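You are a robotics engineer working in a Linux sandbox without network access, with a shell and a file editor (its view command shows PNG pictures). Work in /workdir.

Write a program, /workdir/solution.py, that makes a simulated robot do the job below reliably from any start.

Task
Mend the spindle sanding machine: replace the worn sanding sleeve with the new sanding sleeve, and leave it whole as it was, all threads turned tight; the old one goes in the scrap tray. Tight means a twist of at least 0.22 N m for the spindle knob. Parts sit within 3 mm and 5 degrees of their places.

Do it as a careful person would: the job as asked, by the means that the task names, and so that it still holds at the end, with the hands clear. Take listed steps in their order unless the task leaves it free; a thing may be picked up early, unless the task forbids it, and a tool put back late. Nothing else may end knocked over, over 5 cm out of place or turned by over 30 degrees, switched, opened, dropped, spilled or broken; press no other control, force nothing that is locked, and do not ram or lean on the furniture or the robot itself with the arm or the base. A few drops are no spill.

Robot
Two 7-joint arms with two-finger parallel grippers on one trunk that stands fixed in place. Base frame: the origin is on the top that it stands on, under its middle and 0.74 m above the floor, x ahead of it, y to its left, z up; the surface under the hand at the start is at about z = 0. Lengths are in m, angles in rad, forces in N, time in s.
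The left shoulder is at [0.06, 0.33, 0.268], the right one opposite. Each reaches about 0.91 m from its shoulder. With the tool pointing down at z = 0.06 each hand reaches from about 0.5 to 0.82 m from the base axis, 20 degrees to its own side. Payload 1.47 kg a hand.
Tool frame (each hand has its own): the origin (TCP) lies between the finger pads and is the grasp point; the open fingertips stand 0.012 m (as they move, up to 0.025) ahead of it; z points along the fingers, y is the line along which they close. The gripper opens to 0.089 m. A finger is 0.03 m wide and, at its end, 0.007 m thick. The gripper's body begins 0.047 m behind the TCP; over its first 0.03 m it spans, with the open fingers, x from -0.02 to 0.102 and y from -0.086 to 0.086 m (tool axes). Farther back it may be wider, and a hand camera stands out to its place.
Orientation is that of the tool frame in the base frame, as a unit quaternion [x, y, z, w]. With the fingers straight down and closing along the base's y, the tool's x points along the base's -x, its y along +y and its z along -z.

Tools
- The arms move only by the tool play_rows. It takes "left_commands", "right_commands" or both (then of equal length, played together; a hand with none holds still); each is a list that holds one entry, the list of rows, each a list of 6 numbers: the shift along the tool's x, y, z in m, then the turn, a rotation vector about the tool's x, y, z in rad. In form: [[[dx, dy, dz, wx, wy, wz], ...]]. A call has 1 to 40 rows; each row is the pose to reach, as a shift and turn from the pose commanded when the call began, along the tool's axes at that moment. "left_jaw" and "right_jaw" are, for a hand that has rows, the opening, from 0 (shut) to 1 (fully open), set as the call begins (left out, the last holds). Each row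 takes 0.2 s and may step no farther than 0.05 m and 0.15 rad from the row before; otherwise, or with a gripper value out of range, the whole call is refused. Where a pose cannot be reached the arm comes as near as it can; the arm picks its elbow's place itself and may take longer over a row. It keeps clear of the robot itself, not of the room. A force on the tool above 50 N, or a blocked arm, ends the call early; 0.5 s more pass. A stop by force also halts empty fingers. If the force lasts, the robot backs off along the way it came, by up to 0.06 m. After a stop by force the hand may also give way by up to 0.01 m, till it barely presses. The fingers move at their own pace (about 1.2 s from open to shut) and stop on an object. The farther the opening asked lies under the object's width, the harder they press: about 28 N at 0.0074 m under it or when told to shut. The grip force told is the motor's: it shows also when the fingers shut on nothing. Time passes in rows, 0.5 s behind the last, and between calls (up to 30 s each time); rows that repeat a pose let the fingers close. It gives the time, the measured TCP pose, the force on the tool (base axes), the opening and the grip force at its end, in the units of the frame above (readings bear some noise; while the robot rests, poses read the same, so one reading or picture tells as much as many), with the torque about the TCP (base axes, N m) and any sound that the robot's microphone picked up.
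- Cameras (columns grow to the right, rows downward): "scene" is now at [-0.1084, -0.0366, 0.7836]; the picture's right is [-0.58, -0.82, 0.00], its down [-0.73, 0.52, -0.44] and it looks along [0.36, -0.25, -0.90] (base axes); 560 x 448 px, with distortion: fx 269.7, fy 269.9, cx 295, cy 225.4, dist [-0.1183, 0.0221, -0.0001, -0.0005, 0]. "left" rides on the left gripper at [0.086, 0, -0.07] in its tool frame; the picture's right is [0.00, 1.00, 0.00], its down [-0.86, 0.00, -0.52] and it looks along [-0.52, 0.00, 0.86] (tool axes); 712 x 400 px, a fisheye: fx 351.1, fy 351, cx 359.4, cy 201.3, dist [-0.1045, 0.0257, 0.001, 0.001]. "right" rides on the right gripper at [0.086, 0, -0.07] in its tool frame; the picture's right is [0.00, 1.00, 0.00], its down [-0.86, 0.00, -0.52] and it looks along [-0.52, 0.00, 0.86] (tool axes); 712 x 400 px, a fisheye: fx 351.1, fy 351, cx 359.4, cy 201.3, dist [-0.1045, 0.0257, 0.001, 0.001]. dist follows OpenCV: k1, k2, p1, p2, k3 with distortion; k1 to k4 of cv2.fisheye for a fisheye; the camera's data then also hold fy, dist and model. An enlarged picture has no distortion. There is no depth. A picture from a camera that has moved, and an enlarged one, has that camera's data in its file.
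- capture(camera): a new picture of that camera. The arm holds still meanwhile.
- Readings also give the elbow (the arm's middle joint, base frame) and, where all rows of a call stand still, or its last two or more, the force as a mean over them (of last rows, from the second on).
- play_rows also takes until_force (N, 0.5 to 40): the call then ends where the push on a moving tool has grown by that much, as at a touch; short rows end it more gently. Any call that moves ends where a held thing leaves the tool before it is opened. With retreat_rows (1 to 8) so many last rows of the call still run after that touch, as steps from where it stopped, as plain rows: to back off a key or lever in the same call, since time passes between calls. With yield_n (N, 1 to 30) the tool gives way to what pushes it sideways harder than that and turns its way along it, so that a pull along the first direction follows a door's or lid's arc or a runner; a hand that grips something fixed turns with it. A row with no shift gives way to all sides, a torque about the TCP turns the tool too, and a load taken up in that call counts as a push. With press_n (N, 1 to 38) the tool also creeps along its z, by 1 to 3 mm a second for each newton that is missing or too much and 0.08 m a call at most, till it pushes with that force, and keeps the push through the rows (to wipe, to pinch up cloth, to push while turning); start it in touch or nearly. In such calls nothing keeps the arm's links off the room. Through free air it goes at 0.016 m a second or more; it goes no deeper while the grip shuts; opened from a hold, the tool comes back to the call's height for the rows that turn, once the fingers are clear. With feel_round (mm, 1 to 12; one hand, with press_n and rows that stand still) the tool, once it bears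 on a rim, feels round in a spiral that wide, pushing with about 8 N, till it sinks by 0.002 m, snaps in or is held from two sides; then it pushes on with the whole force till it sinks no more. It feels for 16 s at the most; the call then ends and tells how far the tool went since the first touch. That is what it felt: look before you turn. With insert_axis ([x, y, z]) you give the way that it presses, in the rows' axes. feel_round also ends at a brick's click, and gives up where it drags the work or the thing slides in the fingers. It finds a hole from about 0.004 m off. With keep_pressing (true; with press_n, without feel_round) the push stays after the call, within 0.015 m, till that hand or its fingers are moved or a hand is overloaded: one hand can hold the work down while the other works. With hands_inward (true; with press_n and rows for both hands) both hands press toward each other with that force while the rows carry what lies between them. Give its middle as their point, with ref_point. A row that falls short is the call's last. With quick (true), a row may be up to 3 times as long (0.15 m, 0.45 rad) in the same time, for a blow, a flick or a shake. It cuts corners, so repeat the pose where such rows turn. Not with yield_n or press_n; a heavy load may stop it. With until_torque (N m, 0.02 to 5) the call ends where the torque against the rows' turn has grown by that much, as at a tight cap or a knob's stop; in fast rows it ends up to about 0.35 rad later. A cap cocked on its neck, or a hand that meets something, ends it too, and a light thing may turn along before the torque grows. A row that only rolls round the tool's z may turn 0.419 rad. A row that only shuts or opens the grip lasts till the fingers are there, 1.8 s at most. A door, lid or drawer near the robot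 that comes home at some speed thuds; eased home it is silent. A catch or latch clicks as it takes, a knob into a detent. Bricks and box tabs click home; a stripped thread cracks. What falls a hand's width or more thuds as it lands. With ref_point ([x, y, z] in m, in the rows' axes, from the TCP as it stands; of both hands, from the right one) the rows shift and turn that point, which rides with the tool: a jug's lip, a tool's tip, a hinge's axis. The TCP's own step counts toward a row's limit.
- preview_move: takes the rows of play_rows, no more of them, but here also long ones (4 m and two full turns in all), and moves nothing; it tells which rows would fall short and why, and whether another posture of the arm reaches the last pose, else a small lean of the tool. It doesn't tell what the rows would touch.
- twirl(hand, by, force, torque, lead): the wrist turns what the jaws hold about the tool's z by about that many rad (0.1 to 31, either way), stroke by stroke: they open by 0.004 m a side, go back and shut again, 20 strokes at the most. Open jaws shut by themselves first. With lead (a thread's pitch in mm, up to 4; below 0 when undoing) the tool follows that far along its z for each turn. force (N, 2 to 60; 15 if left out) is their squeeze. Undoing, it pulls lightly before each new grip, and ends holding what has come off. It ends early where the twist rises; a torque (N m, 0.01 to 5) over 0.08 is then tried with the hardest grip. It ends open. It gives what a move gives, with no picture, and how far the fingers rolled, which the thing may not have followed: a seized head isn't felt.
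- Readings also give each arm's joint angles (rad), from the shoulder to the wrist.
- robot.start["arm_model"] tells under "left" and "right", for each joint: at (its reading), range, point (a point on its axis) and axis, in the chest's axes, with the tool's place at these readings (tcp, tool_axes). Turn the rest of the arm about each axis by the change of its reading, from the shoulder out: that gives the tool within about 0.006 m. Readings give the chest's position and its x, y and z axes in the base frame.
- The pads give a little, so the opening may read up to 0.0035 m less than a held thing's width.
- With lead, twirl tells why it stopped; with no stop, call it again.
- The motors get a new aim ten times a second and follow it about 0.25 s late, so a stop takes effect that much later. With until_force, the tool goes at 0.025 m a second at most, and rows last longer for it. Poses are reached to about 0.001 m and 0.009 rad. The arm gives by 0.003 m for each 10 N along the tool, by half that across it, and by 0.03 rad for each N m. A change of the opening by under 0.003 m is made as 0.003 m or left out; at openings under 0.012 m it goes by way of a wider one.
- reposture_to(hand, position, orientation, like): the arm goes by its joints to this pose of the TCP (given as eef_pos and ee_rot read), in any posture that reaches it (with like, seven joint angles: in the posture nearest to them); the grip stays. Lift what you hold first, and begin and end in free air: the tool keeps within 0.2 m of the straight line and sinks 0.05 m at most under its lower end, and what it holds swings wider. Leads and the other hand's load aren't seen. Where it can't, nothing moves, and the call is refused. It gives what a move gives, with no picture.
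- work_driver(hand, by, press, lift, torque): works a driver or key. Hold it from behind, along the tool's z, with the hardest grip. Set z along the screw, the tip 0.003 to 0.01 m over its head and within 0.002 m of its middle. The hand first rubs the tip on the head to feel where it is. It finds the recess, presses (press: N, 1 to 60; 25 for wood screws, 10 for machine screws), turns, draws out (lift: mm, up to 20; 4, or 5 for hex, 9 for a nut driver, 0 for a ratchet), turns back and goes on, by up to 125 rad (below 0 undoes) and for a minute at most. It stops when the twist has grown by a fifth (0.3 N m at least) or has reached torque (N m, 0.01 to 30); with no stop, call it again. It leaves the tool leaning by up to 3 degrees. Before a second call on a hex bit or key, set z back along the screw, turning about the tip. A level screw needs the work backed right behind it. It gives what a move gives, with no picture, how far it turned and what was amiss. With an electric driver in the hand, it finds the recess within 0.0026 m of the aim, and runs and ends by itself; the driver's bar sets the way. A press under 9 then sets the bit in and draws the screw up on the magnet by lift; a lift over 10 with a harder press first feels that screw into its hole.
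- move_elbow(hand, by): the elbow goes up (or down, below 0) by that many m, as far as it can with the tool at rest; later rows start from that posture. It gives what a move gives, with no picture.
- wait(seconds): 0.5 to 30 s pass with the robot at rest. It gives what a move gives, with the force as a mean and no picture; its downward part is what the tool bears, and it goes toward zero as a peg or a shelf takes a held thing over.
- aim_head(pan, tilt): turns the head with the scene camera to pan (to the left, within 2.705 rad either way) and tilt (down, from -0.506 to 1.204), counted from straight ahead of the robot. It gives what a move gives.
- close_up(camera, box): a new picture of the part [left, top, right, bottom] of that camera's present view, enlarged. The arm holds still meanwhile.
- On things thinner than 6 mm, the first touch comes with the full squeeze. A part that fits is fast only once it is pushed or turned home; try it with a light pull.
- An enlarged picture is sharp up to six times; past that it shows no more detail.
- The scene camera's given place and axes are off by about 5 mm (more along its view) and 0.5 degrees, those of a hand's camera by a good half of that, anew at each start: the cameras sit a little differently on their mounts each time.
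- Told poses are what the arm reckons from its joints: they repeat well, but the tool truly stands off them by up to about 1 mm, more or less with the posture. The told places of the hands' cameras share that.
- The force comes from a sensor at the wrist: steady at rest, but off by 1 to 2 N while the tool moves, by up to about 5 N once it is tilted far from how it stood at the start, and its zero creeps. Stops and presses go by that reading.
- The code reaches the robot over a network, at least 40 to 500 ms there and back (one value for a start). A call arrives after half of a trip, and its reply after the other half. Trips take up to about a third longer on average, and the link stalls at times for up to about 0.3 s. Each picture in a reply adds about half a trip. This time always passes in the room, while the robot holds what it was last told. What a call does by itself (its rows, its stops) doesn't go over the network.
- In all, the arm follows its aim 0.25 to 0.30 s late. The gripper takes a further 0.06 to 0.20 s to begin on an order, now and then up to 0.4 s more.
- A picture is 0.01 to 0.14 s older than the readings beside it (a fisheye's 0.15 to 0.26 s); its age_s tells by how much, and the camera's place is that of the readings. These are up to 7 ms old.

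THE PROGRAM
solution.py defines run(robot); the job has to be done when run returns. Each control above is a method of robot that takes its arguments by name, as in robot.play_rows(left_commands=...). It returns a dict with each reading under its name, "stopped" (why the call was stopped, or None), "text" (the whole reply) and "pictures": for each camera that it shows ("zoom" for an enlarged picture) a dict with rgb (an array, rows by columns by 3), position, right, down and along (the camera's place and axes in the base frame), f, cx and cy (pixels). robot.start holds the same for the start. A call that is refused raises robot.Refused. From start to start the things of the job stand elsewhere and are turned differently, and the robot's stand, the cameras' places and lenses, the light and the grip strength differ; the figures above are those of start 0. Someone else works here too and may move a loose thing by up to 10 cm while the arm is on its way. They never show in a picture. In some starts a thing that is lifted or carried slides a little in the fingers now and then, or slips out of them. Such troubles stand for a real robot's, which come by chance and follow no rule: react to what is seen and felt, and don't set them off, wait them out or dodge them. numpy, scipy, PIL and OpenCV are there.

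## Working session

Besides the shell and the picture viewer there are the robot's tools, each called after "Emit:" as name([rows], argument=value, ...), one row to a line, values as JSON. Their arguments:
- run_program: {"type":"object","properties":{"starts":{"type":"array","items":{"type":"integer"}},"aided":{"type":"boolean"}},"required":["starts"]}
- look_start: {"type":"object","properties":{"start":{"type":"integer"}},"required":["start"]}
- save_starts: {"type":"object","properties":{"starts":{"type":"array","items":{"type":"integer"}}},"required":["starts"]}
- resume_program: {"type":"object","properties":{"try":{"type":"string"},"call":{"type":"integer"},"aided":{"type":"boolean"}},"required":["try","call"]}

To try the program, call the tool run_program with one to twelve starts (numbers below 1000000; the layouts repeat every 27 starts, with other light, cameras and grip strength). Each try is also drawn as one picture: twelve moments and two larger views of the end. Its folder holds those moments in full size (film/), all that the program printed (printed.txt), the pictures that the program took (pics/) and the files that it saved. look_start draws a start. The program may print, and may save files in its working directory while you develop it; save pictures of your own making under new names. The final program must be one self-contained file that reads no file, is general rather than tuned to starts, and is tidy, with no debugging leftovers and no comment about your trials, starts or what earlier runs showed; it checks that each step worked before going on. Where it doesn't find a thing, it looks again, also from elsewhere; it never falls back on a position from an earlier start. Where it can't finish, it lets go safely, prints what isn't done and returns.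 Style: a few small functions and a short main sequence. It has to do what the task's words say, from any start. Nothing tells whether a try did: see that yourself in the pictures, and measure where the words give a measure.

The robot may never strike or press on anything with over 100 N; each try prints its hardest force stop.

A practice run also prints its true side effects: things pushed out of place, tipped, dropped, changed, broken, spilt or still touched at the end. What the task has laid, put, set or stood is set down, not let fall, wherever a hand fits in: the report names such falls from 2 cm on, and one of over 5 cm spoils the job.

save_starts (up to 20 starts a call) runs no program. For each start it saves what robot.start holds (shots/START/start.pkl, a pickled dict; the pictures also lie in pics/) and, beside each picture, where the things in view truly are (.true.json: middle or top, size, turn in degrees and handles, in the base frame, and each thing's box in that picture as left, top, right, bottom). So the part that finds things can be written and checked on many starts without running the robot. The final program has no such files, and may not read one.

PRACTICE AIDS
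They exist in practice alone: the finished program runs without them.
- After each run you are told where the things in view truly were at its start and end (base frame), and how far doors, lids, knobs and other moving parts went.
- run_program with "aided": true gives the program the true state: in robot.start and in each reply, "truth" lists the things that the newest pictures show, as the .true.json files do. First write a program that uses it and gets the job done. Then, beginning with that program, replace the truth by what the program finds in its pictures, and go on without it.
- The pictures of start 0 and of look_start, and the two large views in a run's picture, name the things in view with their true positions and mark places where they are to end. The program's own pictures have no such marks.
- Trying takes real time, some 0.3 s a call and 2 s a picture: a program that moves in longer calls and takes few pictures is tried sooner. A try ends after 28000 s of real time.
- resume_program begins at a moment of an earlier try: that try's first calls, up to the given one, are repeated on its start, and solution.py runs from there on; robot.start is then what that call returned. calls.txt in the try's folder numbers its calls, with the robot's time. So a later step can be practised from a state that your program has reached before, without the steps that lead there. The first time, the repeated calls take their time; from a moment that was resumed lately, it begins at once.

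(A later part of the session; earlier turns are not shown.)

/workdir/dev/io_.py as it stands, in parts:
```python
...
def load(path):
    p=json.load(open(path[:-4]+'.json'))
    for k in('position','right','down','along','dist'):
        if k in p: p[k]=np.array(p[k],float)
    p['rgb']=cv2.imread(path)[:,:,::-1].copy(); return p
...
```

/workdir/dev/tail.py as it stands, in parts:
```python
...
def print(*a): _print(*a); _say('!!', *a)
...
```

Emit:
run_program(starts=[127,128,129,130,131,132,133,134,135,136,137,138])

```text
start 127: the program ran to its end; ended at 677 s after 380 calls; force stops 0; side effects: none; picture: runs/065_start127/film.png
truly, at the start (base frame, m): new sanding sleeve middle [0.1, 0.005, 0.038], turned 167.0 degrees; drum washer middle [0.29, -0.245, 0.149], turned -90.0 degrees; spindle knob middle [0.29, -0.245, 0.166], turned -90.0 degrees; worn sanding sleeve middle [0.29, -0.245, 0.106], turned -90.0 degrees; sleeve tray top [0.275, -0.575, 0.004], turned -88.0 degrees; sander leaflet middle [0.567, -0.281, 0.133], turned -83.0 degrees; scrap tray middle [0.275, -0.575, 0.015], turned -88.0 degrees; spindle sanding machine middle [0.291, -0.245, 0.085], turned -90.0 degrees; mallet core block middle [0.398, 0.232, 0.01], turned -96.0 degrees
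truly, at the end (base frame, m): new sanding sleeve middle [0.291, -0.245, 0.106], turned -145.0 degrees; drum washer middle [0.291, -0.245, 0.148], turned -8.0 degrees; spindle knob middle [0.29, -0.245, 0.166], turned -159.0 degrees; worn sanding sleeve middle [0.276, -0.575, 0.042], turned -170.0 degrees; sleeve tray top [0.275, -0.575, 0.004], turned -88.0 degrees; scrap tray middle [0.275, -0.575, 0.015], turned -88.0 degrees; spindle sanding machine middle [0.292, -0.245, 0.085], turned -90.0 degrees
The knob takes a twist of 0.50 N m.
The new sleeve is fitted, the knob is tight and the worn sleeve is in the tray.

start 128: the program ran to its end; ended at 745 s after 391 calls; force stops 0; side effects: none; picture: runs/065_start128/film.png
truly, at the start (base frame, m): new sanding sleeve middle [0.4, -0.053, 0.038], turned -38.0 degrees; drum washer middle [0.24, -0.195, 0.149], turned -90.0 degrees; spindle knob middle [0.24, -0.195, 0.166], turned -90.0 degrees; worn sanding sleeve middle [0.24, -0.195, 0.106], turned -90.0 degrees; sleeve tray top [0.225, -0.525, 0.004], turned -88.0 degrees; sander leaflet middle [0.561, -0.2, 0.133], turned -87.0 degrees; scrap tray middle [0.225, -0.525, 0.015], turned -88.0 degrees; spindle sanding machine middle [0.241, -0.195, 0.085], turned -90.0 degrees
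truly, at the end (base frame, m): new sanding sleeve middle [0.24, -0.195, 0.106], turned -76.0 degrees; drum washer middle [0.24, -0.195, 0.148], turned -130.0 degrees; spindle knob middle [0.24, -0.195, 0.166], turned -83.0 degrees; worn sanding sleeve middle [0.225, -0.525, 0.042], turned 78.0 degrees; sleeve tray top [0.225, -0.525, 0.004], turned -88.0 degrees; scrap tray middle [0.225, -0.525, 0.015], turned -88.0 degrees; spindle sanding machine middle [0.241, -0.195, 0.085], turned -90.0 degrees
The knob takes a twist of 0.40 N m.
The new sleeve is fitted, the knob is tight and the worn sleeve is in the tray.

start 129: the program ran to its end; ended at 760 s after 405 calls; force stops 0; side effects: none; picture: runs/065_start129/film.png
truly, at the start (base frame, m): new sanding sleeve middle [0.224, 0.025, 0.038], turned 105.0 degrees; drum washer middle [0.24, -0.195, 0.149], turned -90.0 degrees; spindle knob middle [0.24, -0.195, 0.166], turned -90.0 degrees; worn sanding sleeve middle [0.24, -0.195, 0.106], turned -90.0 degrees; sleeve tray top [0.225, -0.525, 0.004], turned -88.0 degrees; sander leaflet middle [0.492, -0.162, 0.133], turned -94.0 degrees; spindle sanding machine middle [0.241, -0.195, 0.085], turned -90.0 degrees
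truly, at the end (base frame, m): new sanding sleeve middle [0.239, -0.195, 0.106], turned -160.0 degrees; drum washer middle [0.239, -0.196, 0.148], turned -115.0 degrees; spindle knob middle [0.238, -0.196, 0.166], turned 36.0 degrees; worn sanding sleeve middle [0.225, -0.526, 0.042], turned 113.0 degrees; sleeve tray top [0.225, -0.525, 0.004], turned -88.0 degrees; scrap tray middle [0.225, -0.525, 0.015], turned -88.0 degrees; spindle sanding machine middle [0.24, -0.196, 0.085], turned -90.0 degrees
Mishap: the fingers missed the knob.
The knob takes a twist of 0.41 N m.
The new sleeve is fitted, the knob is tight and the worn sleeve is in the tray.

start 130: the program ran to its end; ended at 747 s after 377 calls; force stops 0; side effects: none; picture: runs/065_start130/film.png
truly, at the start (base frame, m): new sanding sleeve middle [0.263, 0.165, 0.038], turned 16.0 degrees; drum washer middle [0.24, -0.195, 0.149], turned -90.0 degrees; spindle knob middle [0.24, -0.195, 0.166], turned -90.0 degrees; worn sanding sleeve middle [0.24, -0.195, 0.106], turned -90.0 degrees; sleeve tray top [0.225, -0.525, 0.004], turned -88.0 degrees; spindle sanding machine middle [0.241, -0.195, 0.085], turned -90.0 degrees; sander leaflet middle [0.553, -0.218, 0.133], turned -92.0 degrees; scrap tray middle [0.225, -0.525, 0.015], turned -88.0 degrees
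truly, at the end (base frame, m): new sanding sleeve middle [0.239, -0.195, 0.106], turned 125.0 degrees; drum washer middle [0.24, -0.195, 0.148], turned -178.0 degrees; spindle knob middle [0.24, -0.195, 0.166], turned -80.0 degrees; worn sanding sleeve middle [0.225, -0.528, 0.042], turned 143.0 degrees; sleeve tray top [0.225, -0.525, 0.004], turned -88.0 degrees; scrap tray middle [0.225, -0.525, 0.015], turned -88.0 degrees; spindle sanding machine middle [0.241, -0.195, 0.085], turned -90.0 degrees
The knob takes a twist of 0.36 N m.
The new sleeve is fitted, the knob is tight and the worn sleeve is in the tray.

start 131: the program ran to its end; ended at 681 s after 380 calls; force stops 0; side effects: none; picture: runs/065_start131/film.png
truly, at the start (base frame, m): new sanding sleeve middle [0.199, 0.022, 0.038], turned 147.0 degrees; drum washer middle [0.24, -0.195, 0.149], turned -90.0 degrees; spindle knob middle [0.24, -0.195, 0.166], turned -90.0 degrees; worn sanding sleeve middle [0.24, -0.195, 0.106], turned -90.0 degrees; sleeve tray top [0.225, -0.525, 0.004], turned -88.0 degrees; sander leaflet middle [0.515, -0.127, 0.133], turned -104.0 degrees; spindle sanding machine middle [0.241, -0.195, 0.085], turned -90.0 degrees
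truly, at the end (base frame, m): new sanding sleeve middle [0.24, -0.195, 0.106], turned -152.0 degrees; drum washer middle [0.24, -0.195, 0.148], turned -159.0 degrees; spindle knob middle [0.24, -0.195, 0.166], turned -143.0 degrees; worn sanding sleeve middle [0.226, -0.529, 0.042], turned 143.0 degrees; sleeve tray top [0.225, -0.525, 0.004], turned -88.0 degrees; scrap tray middle [0.225, -0.525, 0.015], turned -88.0 degrees; spindle sanding machine middle [0.241, -0.195, 0.085], turned -90.0 degrees
The knob takes a twist of 0.47 N m.
The new sleeve is fitted, the knob is tight and the worn sleeve is in the tray.

start 132: the program ran to its end; ended at 872 s after 404 calls; force stops 0; side effects: none; picture: runs/065_start132/film.png
truly, at the start (base frame, m): new sanding sleeve middle [0.228, 0.013, 0.038], turned 126.0 degrees; drum washer middle [0.24, -0.195, 0.149], turned -90.0 degrees; spindle knob middle [0.24, -0.195, 0.166], turned -90.0 degrees; worn sanding sleeve middle [0.24, -0.195, 0.106], turned -90.0 degrees; sleeve tray top [0.225, -0.525, 0.004], turned -88.0 degrees; sander leaflet middle [0.514, -0.221, 0.133], turned -101.0 degrees; spindle sanding machine middle [0.241, -0.195, 0.085], turned -90.0 degrees; mallet core block middle [0.348, 0.282, 0.01], turned -96.0 degrees
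truly, at the end (base frame, m): new sanding sleeve middle [0.24, -0.195, 0.106], turned -122.0 degrees; drum washer middle [0.241, -0.194, 0.148], turned 169.0 degrees; spindle knob middle [0.24, -0.195, 0.166], turned 37.0 degrees; worn sanding sleeve middle [0.225, -0.528, 0.042], turned 157.0 degrees; sleeve tray top [0.225, -0.525, 0.004], turned -88.0 degrees; scrap tray middle [0.225, -0.525, 0.015], turned -88.0 degrees; spindle sanding machine middle [0.242, -0.195, 0.085], turned -90.0 degrees
Mishap: the washer slipped out of the fingers.
The knob takes a twist of 0.37 N m.
The new sleeve is fitted, the knob is tight and the worn sleeve is in the tray.

start 133: the program ran to its end; ended at 741 s after 386 calls; force stops 0; side effects: none; picture: runs/065_start133/film.png
truly, at the start (base frame, m): new sanding sleeve middle [0.445, -0.018, 0.038], turned 62.0 degrees; drum washer middle [0.29, -0.195, 0.149], turned -90.0 degrees; spindle knob middle [0.29, -0.195, 0.166], turned -90.0 degrees; worn sanding sleeve middle [0.29, -0.195, 0.106], turned -90.0 degrees; sleeve tray top [0.275, -0.525, 0.004], turned -88.0 degrees; scrap tray middle [0.275, -0.525, 0.015], turned -88.0 degrees; spindle sanding machine middle [0.291, -0.195, 0.085], turned -90.0 degrees; sander leaflet middle [0.606, -0.222, 0.133], turned -92.0 degrees
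truly, at the end (base frame, m): new sanding sleeve middle [0.29, -0.195, 0.106], turned 2.0 degrees; drum washer middle [0.29, -0.195, 0.148], turned -53.0 degrees; spindle knob middle [0.29, -0.195, 0.166], turned -150.0 degrees; worn sanding sleeve middle [0.275, -0.527, 0.042], turned 134.0 degrees; sleeve tray top [0.275, -0.525, 0.004], turned -88.0 degrees; scrap tray middle [0.275, -0.525, 0.015], turned -88.0 degrees; spindle sanding machine middle [0.292, -0.195, 0.085], turned -90.0 degrees
The knob takes a twist of 0.35 N m.
The new sleeve is fitted, the knob is tight and the worn sleeve is in the tray.

start 134: the program ran to its end; ended at 843 s after 394 calls; force stops 0; side effects: none; picture: runs/065_start134/film.png
truly, at the start (base frame, m): new sanding sleeve middle [0.224, 0.139, 0.038], turned 138.0 degrees; drum washer middle [0.24, -0.195, 0.149], turned -90.0 degrees; spindle knob middle [0.24, -0.195, 0.166], turned -90.0 degrees; worn sanding sleeve middle [0.24, -0.195, 0.106], turned -90.0 degrees; sleeve tray top [0.225, -0.525, 0.004], turned -88.0 degrees; spindle sanding machine middle [0.241, -0.195, 0.085], turned -90.0 degrees; sander leaflet middle [0.526, -0.092, 0.133], turned -86.0 degrees; scrap tray middle [0.225, -0.525, 0.015], turned -88.0 degrees
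truly, at the end (base frame, m): new sanding sleeve middle [0.24, -0.195, 0.106], turned 82.0 degrees; drum washer middle [0.24, -0.195, 0.148], turned -77.0 degrees; spindle knob middle [0.24, -0.195, 0.166], turned -141.0 degrees; worn sanding sleeve middle [0.225, -0.526, 0.042], turned 128.0 degrees; sleeve tray top [0.225, -0.525, 0.004], turned -88.0 degrees; scrap tray middle [0.225, -0.525, 0.015], turned -88.0 degrees; spindle sanding machine middle [0.241, -0.195, 0.085], turned -90.0 degrees
Mishap: the washer slipped out of the fingers.
Mishap: the new sleeve is not where it should be.
The knob takes a twist of 0.36 N m.
The new sleeve is fitted, the knob is tight and the worn sleeve is in the tray.

start 135: the program ran to its end; ended at 742 s after 389 calls; force stops 0; side effects: none; picture: runs/065_start135/film.png
truly, at the start (base frame, m): new sanding sleeve middle [0.195, 0.052, 0.038], turned -59.0 degrees; drum washer middle [0.24, -0.195, 0.149], turned -90.0 degrees; spindle knob middle [0.24, -0.195, 0.166], turned -90.0 degrees; worn sanding sleeve middle [0.24, -0.195, 0.106], turned -90.0 degrees; sleeve tray top [0.225, -0.525, 0.004], turned -88.0 degrees; sander leaflet middle [0.477, -0.219, 0.133], turned -91.0 degrees; spindle sanding machine middle [0.241, -0.195, 0.085], turned -90.0 degrees; mallet core block middle [0.348, 0.282, 0.01], turned -96.0 degrees
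truly, at the end (base frame, m): new sanding sleeve middle [0.24, -0.196, 0.106], turned -109.0 degrees; drum washer middle [0.24, -0.196, 0.148], turned 173.0 degrees; spindle knob middle [0.241, -0.196, 0.166], turned -141.0 degrees; worn sanding sleeve middle [0.225, -0.528, 0.042], turned 143.0 degrees; sleeve tray top [0.226, -0.526, 0.004], turned -88.0 degrees; scrap tray middle [0.226, -0.526, 0.015], turned -88.0 degrees; spindle sanding machine middle [0.242, -0.196, 0.085], turned -90.0 degrees; sander leaflet middle [0.477, -0.219, 0.133], turned -91.0 degrees
The knob takes a twist of 0.39 N m.
The new sleeve is fitted, the knob is tight and the worn sleeve is in the tray.

start 136: the program ran to its end; ended at 686 s after 369 calls; force stops 0; side effects: none; picture: runs/065_start136/film.png
truly, at the start (base frame, m): new sanding sleeve middle [0.198, 0.099, 0.038], turned 176.0 degrees; drum washer middle [0.24, -0.195, 0.149], turned -90.0 degrees; spindle knob middle [0.24, -0.195, 0.166], turned -90.0 degrees; worn sanding sleeve middle [0.24, -0.195, 0.106], turned -90.0 degrees; sleeve tray top [0.225, -0.525, 0.004], turned -88.0 degrees; sander leaflet middle [0.498, -0.185, 0.133], turned -89.0 degrees; spindle sanding machine middle [0.241, -0.195, 0.085], turned -90.0 degrees
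truly, at the end (base frame, m): new sanding sleeve middle [0.239, -0.195, 0.106], turned -122.0 degrees; drum washer middle [0.239, -0.195, 0.148], turned -157.0 degrees; spindle knob middle [0.24, -0.195, 0.166], turned 101.0 degrees; worn sanding sleeve middle [0.225, -0.525, 0.042], turned 113.0 degrees; sleeve tray top [0.225, -0.525, 0.004], turned -88.0 degrees; scrap tray middle [0.225, -0.525, 0.015], turned -88.0 degrees; spindle sanding machine middle [0.241, -0.195, 0.085], turned -90.0 degrees
The knob takes a twist of 0.35 N m.
The new sleeve is fitted, the knob is tight and the worn sleeve is in the tray.

start 137: the program ran to its end; ended at 732 s after 371 calls; force stops 0; side effects: none; picture: runs/065_start137/film.png
truly, at the start (base frame, m): new sanding sleeve middle [0.169, -0.014, 0.038], turned 48.0 degrees; drum washer middle [0.29, -0.195, 0.149], turned -90.0 degrees; spindle knob middle [0.29, -0.195, 0.166], turned -90.0 degrees; worn sanding sleeve middle [0.29, -0.195, 0.106], turned -90.0 degrees; sleeve tray top [0.275, -0.525, 0.004], turned -88.0 degrees; spindle sanding machine middle [0.291, -0.195, 0.085], turned -90.0 degrees; sander leaflet middle [0.548, -0.122, 0.133], turned -82.0 degrees; scrap tray middle [0.275, -0.525, 0.015], turned -88.0 degrees
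truly, at the end (base frame, m): new sanding sleeve middle [0.289, -0.196, 0.106], turned 75.0 degrees; drum washer middle [0.289, -0.196, 0.148], turned -160.0 degrees; spindle knob middle [0.289, -0.195, 0.166], turned 93.0 degrees; worn sanding sleeve middle [0.276, -0.525, 0.042], turned 100.0 degrees; sleeve tray top [0.275, -0.525, 0.004], turned -88.0 degrees; scrap tray middle [0.275, -0.525, 0.015], turned -88.0 degrees; spindle sanding machine middle [0.291, -0.195, 0.085], turned -90.0 degrees
The knob takes a twist of 0.40 N m.
The new sleeve is fitted, the knob is tight and the worn sleeve is in the tray.

start 138: the program ran to its end; ended at 859 s after 408 calls; force stops 0; side effects: none; picture: runs/065_start138/film.png
truly, at the start (base frame, m): new sanding sleeve middle [0.043, -0.111, 0.038], turned 78.0 degrees; drum washer middle [0.29, -0.345, 0.149], turned -90.0 degrees; spindle knob middle [0.29, -0.345, 0.166], turned -90.0 degrees; worn sanding sleeve middle [0.29, -0.345, 0.106], turned -90.0 degrees; sleeve tray top [0.275, -0.675, 0.004], turned -88.0 degrees; sander leaflet middle [0.613, -0.47, 0.133], turned -83.0 degrees; spindle sanding machine middle [0.291, -0.345, 0.085], turned -90.0 degrees; scrap tray middle [0.275, -0.675, 0.015], turned -88.0 degrees; mallet core block middle [0.398, 0.132, 0.01], turned -96.0 degrees; smooth mallet cheek middle [0.26, 0.127, 0.01], turned -93.0 degrees
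truly, at the end (base frame, m): new sanding sleeve middle [0.29, -0.345, 0.106], turned 101.0 degrees; drum washer middle [0.29, -0.345, 0.148], turned -30.0 degrees; spindle knob middle [0.29, -0.345, 0.166], turned 57.0 degrees; worn sanding sleeve middle [0.276, -0.676, 0.042], turned -157.0 degrees; sleeve tray top [0.275, -0.675, 0.004], turned -88.0 degrees; scrap tray middle [0.275, -0.675, 0.015], turned -88.0 degrees; spindle sanding machine middle [0.291, -0.345, 0.085], turned -90.0 degrees; sander leaflet middle [0.613, -0.47, 0.133], turned -83.0 degrees
Mishap: the new sleeve slipped out of the fingers.
The knob takes a twist of 0.38 N m.
The new sleeve is fitted, the knob is tight and the worn sleeve is in the tray.
```

```bash
cd /workdir; cmp solution.py runs/065_start138/solution.py && echo same; python3 - <<'E'
import glob,json,numpy as np,cv2
for s in (129,132,134,138):
    out=[]
    for f in sorted(glob.glob(f'/workdir/runs/065_start{s}/pics/*_right.json')):
        j=json.load(open(f)); ax=np.column_stack([j[k] for k in ('right','down','along')]); p=np.array(j['position'])-ax@[0,-.037,-.1042]
        out.append(f"{f.split('/')[-1][:3]}:{p[0]:.2f},{p[1]:.2f},{p[2]:.2f}")
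    print(s,' '.join(out[11:]))
ims=[]
for s in range(127,139):
    f=sorted(glob.glob(f'runs/065_start{s}/pics/*_right.png'))[-1]; im=cv2.resize(cv2.imread(f),(480,270),interpolation=cv2.INTER_AREA); cv2.putText(im,str(s),(4,18),0,.6,(0,255,255),2); ims.append(im)
cv2.imwrite('dev/v.png',np.vstack([np.hstack(ims[i:i+3]) for i in range(0,12,3)]))
E
```

```text
same
129 033:0.24,-0.19,0.30 035:0.24,-0.20,0.22 127:0.39,-0.47,0.26 138:0.39,-0.47,0.30 141:0.24,-0.20,0.30 143:0.24,-0.20,0.22 152:0.54,-0.50,0.26 162:0.54,-0.50,0.30 165:0.24,-0.20,0.30 168:0.24,-0.19,0.22 176:0.23,-0.53,0.26 180:0.23,-0.53,0.16 189:0.23,-0.53,0.30 193:0.23,-0.53,0.30 195:0.23,0.02,0.30 201:0.23,0.02,0.14 210:0.24,-0.20,0.26 212:0.24,-0.20,0.27 219:0.24,-0.20,0.30 221:0.24,-0.20,0.22 224:0.54,-0.50,0.30 230:0.54,-0.50,0.09 238:0.24,-0.20,0.26 240:0.24,-0.20,0.21 249:0.24,-0.20,0.30 251:0.24,-0.20,0.22 254:0.39,-0.47,0.30 260:0.39,-0.47,0.10 269:0.39,-0.47,0.30 271:0.39,-0.47,0.30 273:0.40,-0.57,0.30 279:0.40,-0.57,0.10 288:0.24,-0.20,0.26 290:0.24,-0.19,0.23 298:0.24,-0.19,0.30 300:0.24,-0.20,0.22 444:0.24,-0.20,0.30 446:0.24,-0.20,0.22 450:0.23,-0.53,0.30 453:0.23,-0.53,0.30
132 034:0.24,-0.20,0.30 036:0.24,-0.20,0.22 128:0.36,0.04,0.26 139:0.36,0.04,0.30 142:0.24,-0.19,0.30 144:0.24,-0.19,0.22 157:0.18,0.13,0.30 159:0.18,0.13,0.30 161:0.16,0.18,0.30 167:0.16,0.17,0.09 178:0.39,-0.53,0.26 188:0.39,-0.53,0.30 191:0.24,-0.20,0.30 193:0.24,-0.20,0.22 201:0.23,-0.53,0.26 206:0.23,-0.53,0.16 214:0.23,-0.53,0.30 218:0.23,-0.53,0.30 220:0.23,0.01,0.30 226:0.23,0.01,0.14 235:0.24,-0.19,0.26 237:0.24,-0.19,0.27 243:0.24,-0.19,0.30 245:0.24,-0.20,0.22 249:0.39,-0.53,0.30 254:0.39,-0.53,0.09 263:0.24,-0.19,0.26 265:0.24,-0.19,0.21 271:0.24,-0.19,0.30 273:0.24,-0.19,0.22 276:0.36,0.04,0.30 282:0.36,0.04,0.10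 290:0.24,-0.19,0.26 293:0.24,-0.19,0.22 299:0.24,-0.19,0.30 301:0.24,-0.20,0.22 445:0.24,-0.19,0.30 448:0.24,-0.19,0.22 451:0.23,-0.53,0.30 454:0.23,-0.53,0.30
134 034:0.24,-0.19,0.30 036:0.24,-0.19,0.22 135:0.39,-0.41,0.26 146:0.39,-0.41,0.30 149:0.24,-0.19,0.30 151:0.24,-0.19,0.22 164:0.30,0.04,0.30 170:0.31,0.03,0.09 179:0.18,0.01,0.26 190:0.18,0.01,0.30 193:0.24,-0.19,0.30 196:0.24,-0.19,0.22 204:0.23,-0.53,0.26 208:0.23,-0.53,0.16 217:0.23,-0.52,0.30 221:0.23,-0.52,0.30 224:0.22,0.14,0.30 230:0.22,0.14,0.14 235:0.22,0.14,0.30 237:0.22,0.14,0.30 239:0.27,0.20,0.30 244:0.27,0.19,0.14 253:0.24,-0.19,0.26 255:0.24,-0.19,0.27 262:0.24,-0.19,0.30 264:0.24,-0.19,0.22 267:0.18,0.01,0.30 272:0.18,0.01,0.09 281:0.24,-0.19,0.26 283:0.24,-0.19,0.21 290:0.24,-0.19,0.30 292:0.24,-0.19,0.22 295:0.39,-0.41,0.30 300:0.39,-0.41,0.10 309:0.24,-0.19,0.26 311:0.24,-0.19,0.23 317:0.24,-0.19,0.30 319:0.24,-0.19,0.22 436:0.24,-0.19,0.30 438:0.24,-0.19,0.22 441:0.22,-0.53,0.30 445:0.23,-0.53,0.30
138 034:0.29,-0.34,0.30 036:0.29,-0.35,0.22 135:0.39,-0.14,0.26 146:0.39,-0.14,0.30 149:0.29,-0.35,0.30 151:0.29,-0.35,0.22 159:0.24,-0.11,0.26 170:0.24,-0.11,0.30 173:0.29,-0.34,0.30 175:0.29,-0.34,0.22 184:0.27,-0.68,0.26 188:0.27,-0.68,0.16 197:0.28,-0.68,0.30 201:0.27,-0.68,0.30 204:0.04,-0.11,0.30 210:0.04,-0.11,0.14 219:0.29,-0.34,0.26 221:0.29,-0.35,0.27 229:0.29,-0.35,0.30 231:0.29,-0.35,0.22 239:0.29,-0.35,0.26 241:0.29,-0.35,0.27 247:0.29,-0.35,0.30 249:0.29,-0.35,0.22 253:0.24,-0.11,0.30 258:0.24,-0.11,0.09 267:0.29,-0.35,0.26 269:0.29,-0.35,0.21 275:0.29,-0.35,0.30 277:0.29,-0.35,0.22 280:0.39,-0.14,0.30 286:0.39,-0.14,0.10 294:0.29,-0.35,0.26 297:0.29,-0.34,0.23 303:0.29,-0.34,0.30 305:0.29,-0.34,0.22 449:0.29,-0.35,0.30 451:0.29,-0.34,0.22 455:0.27,-0.68,0.30 458:0.27,-0.68,0.30
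```

View /workdir/dev/v.png

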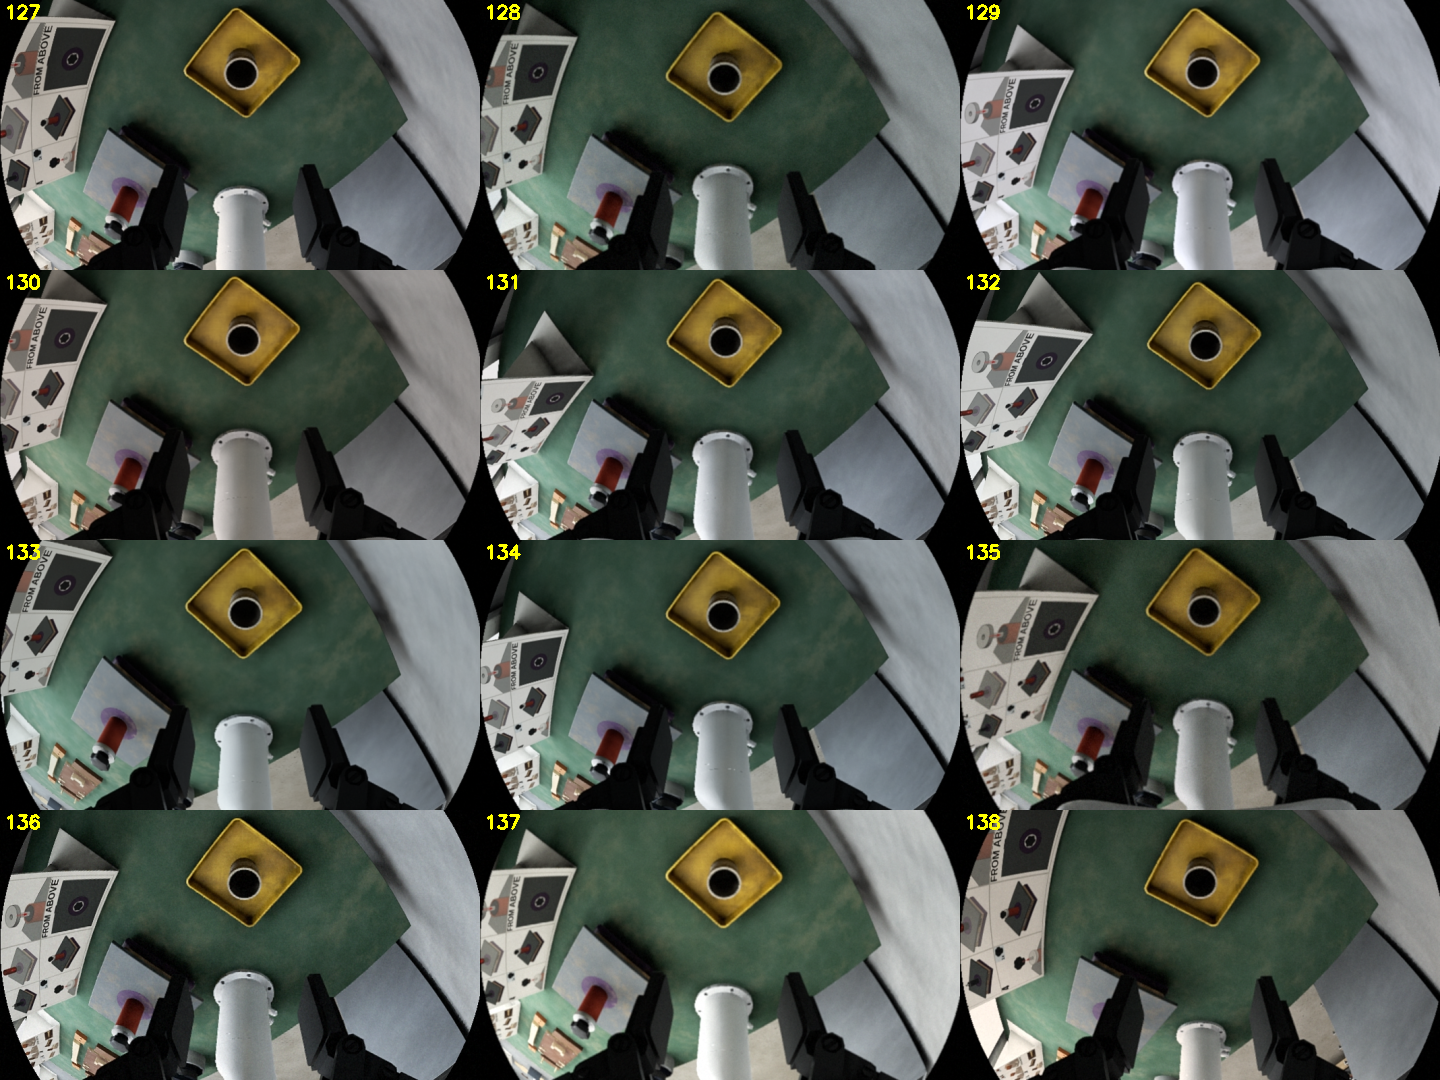

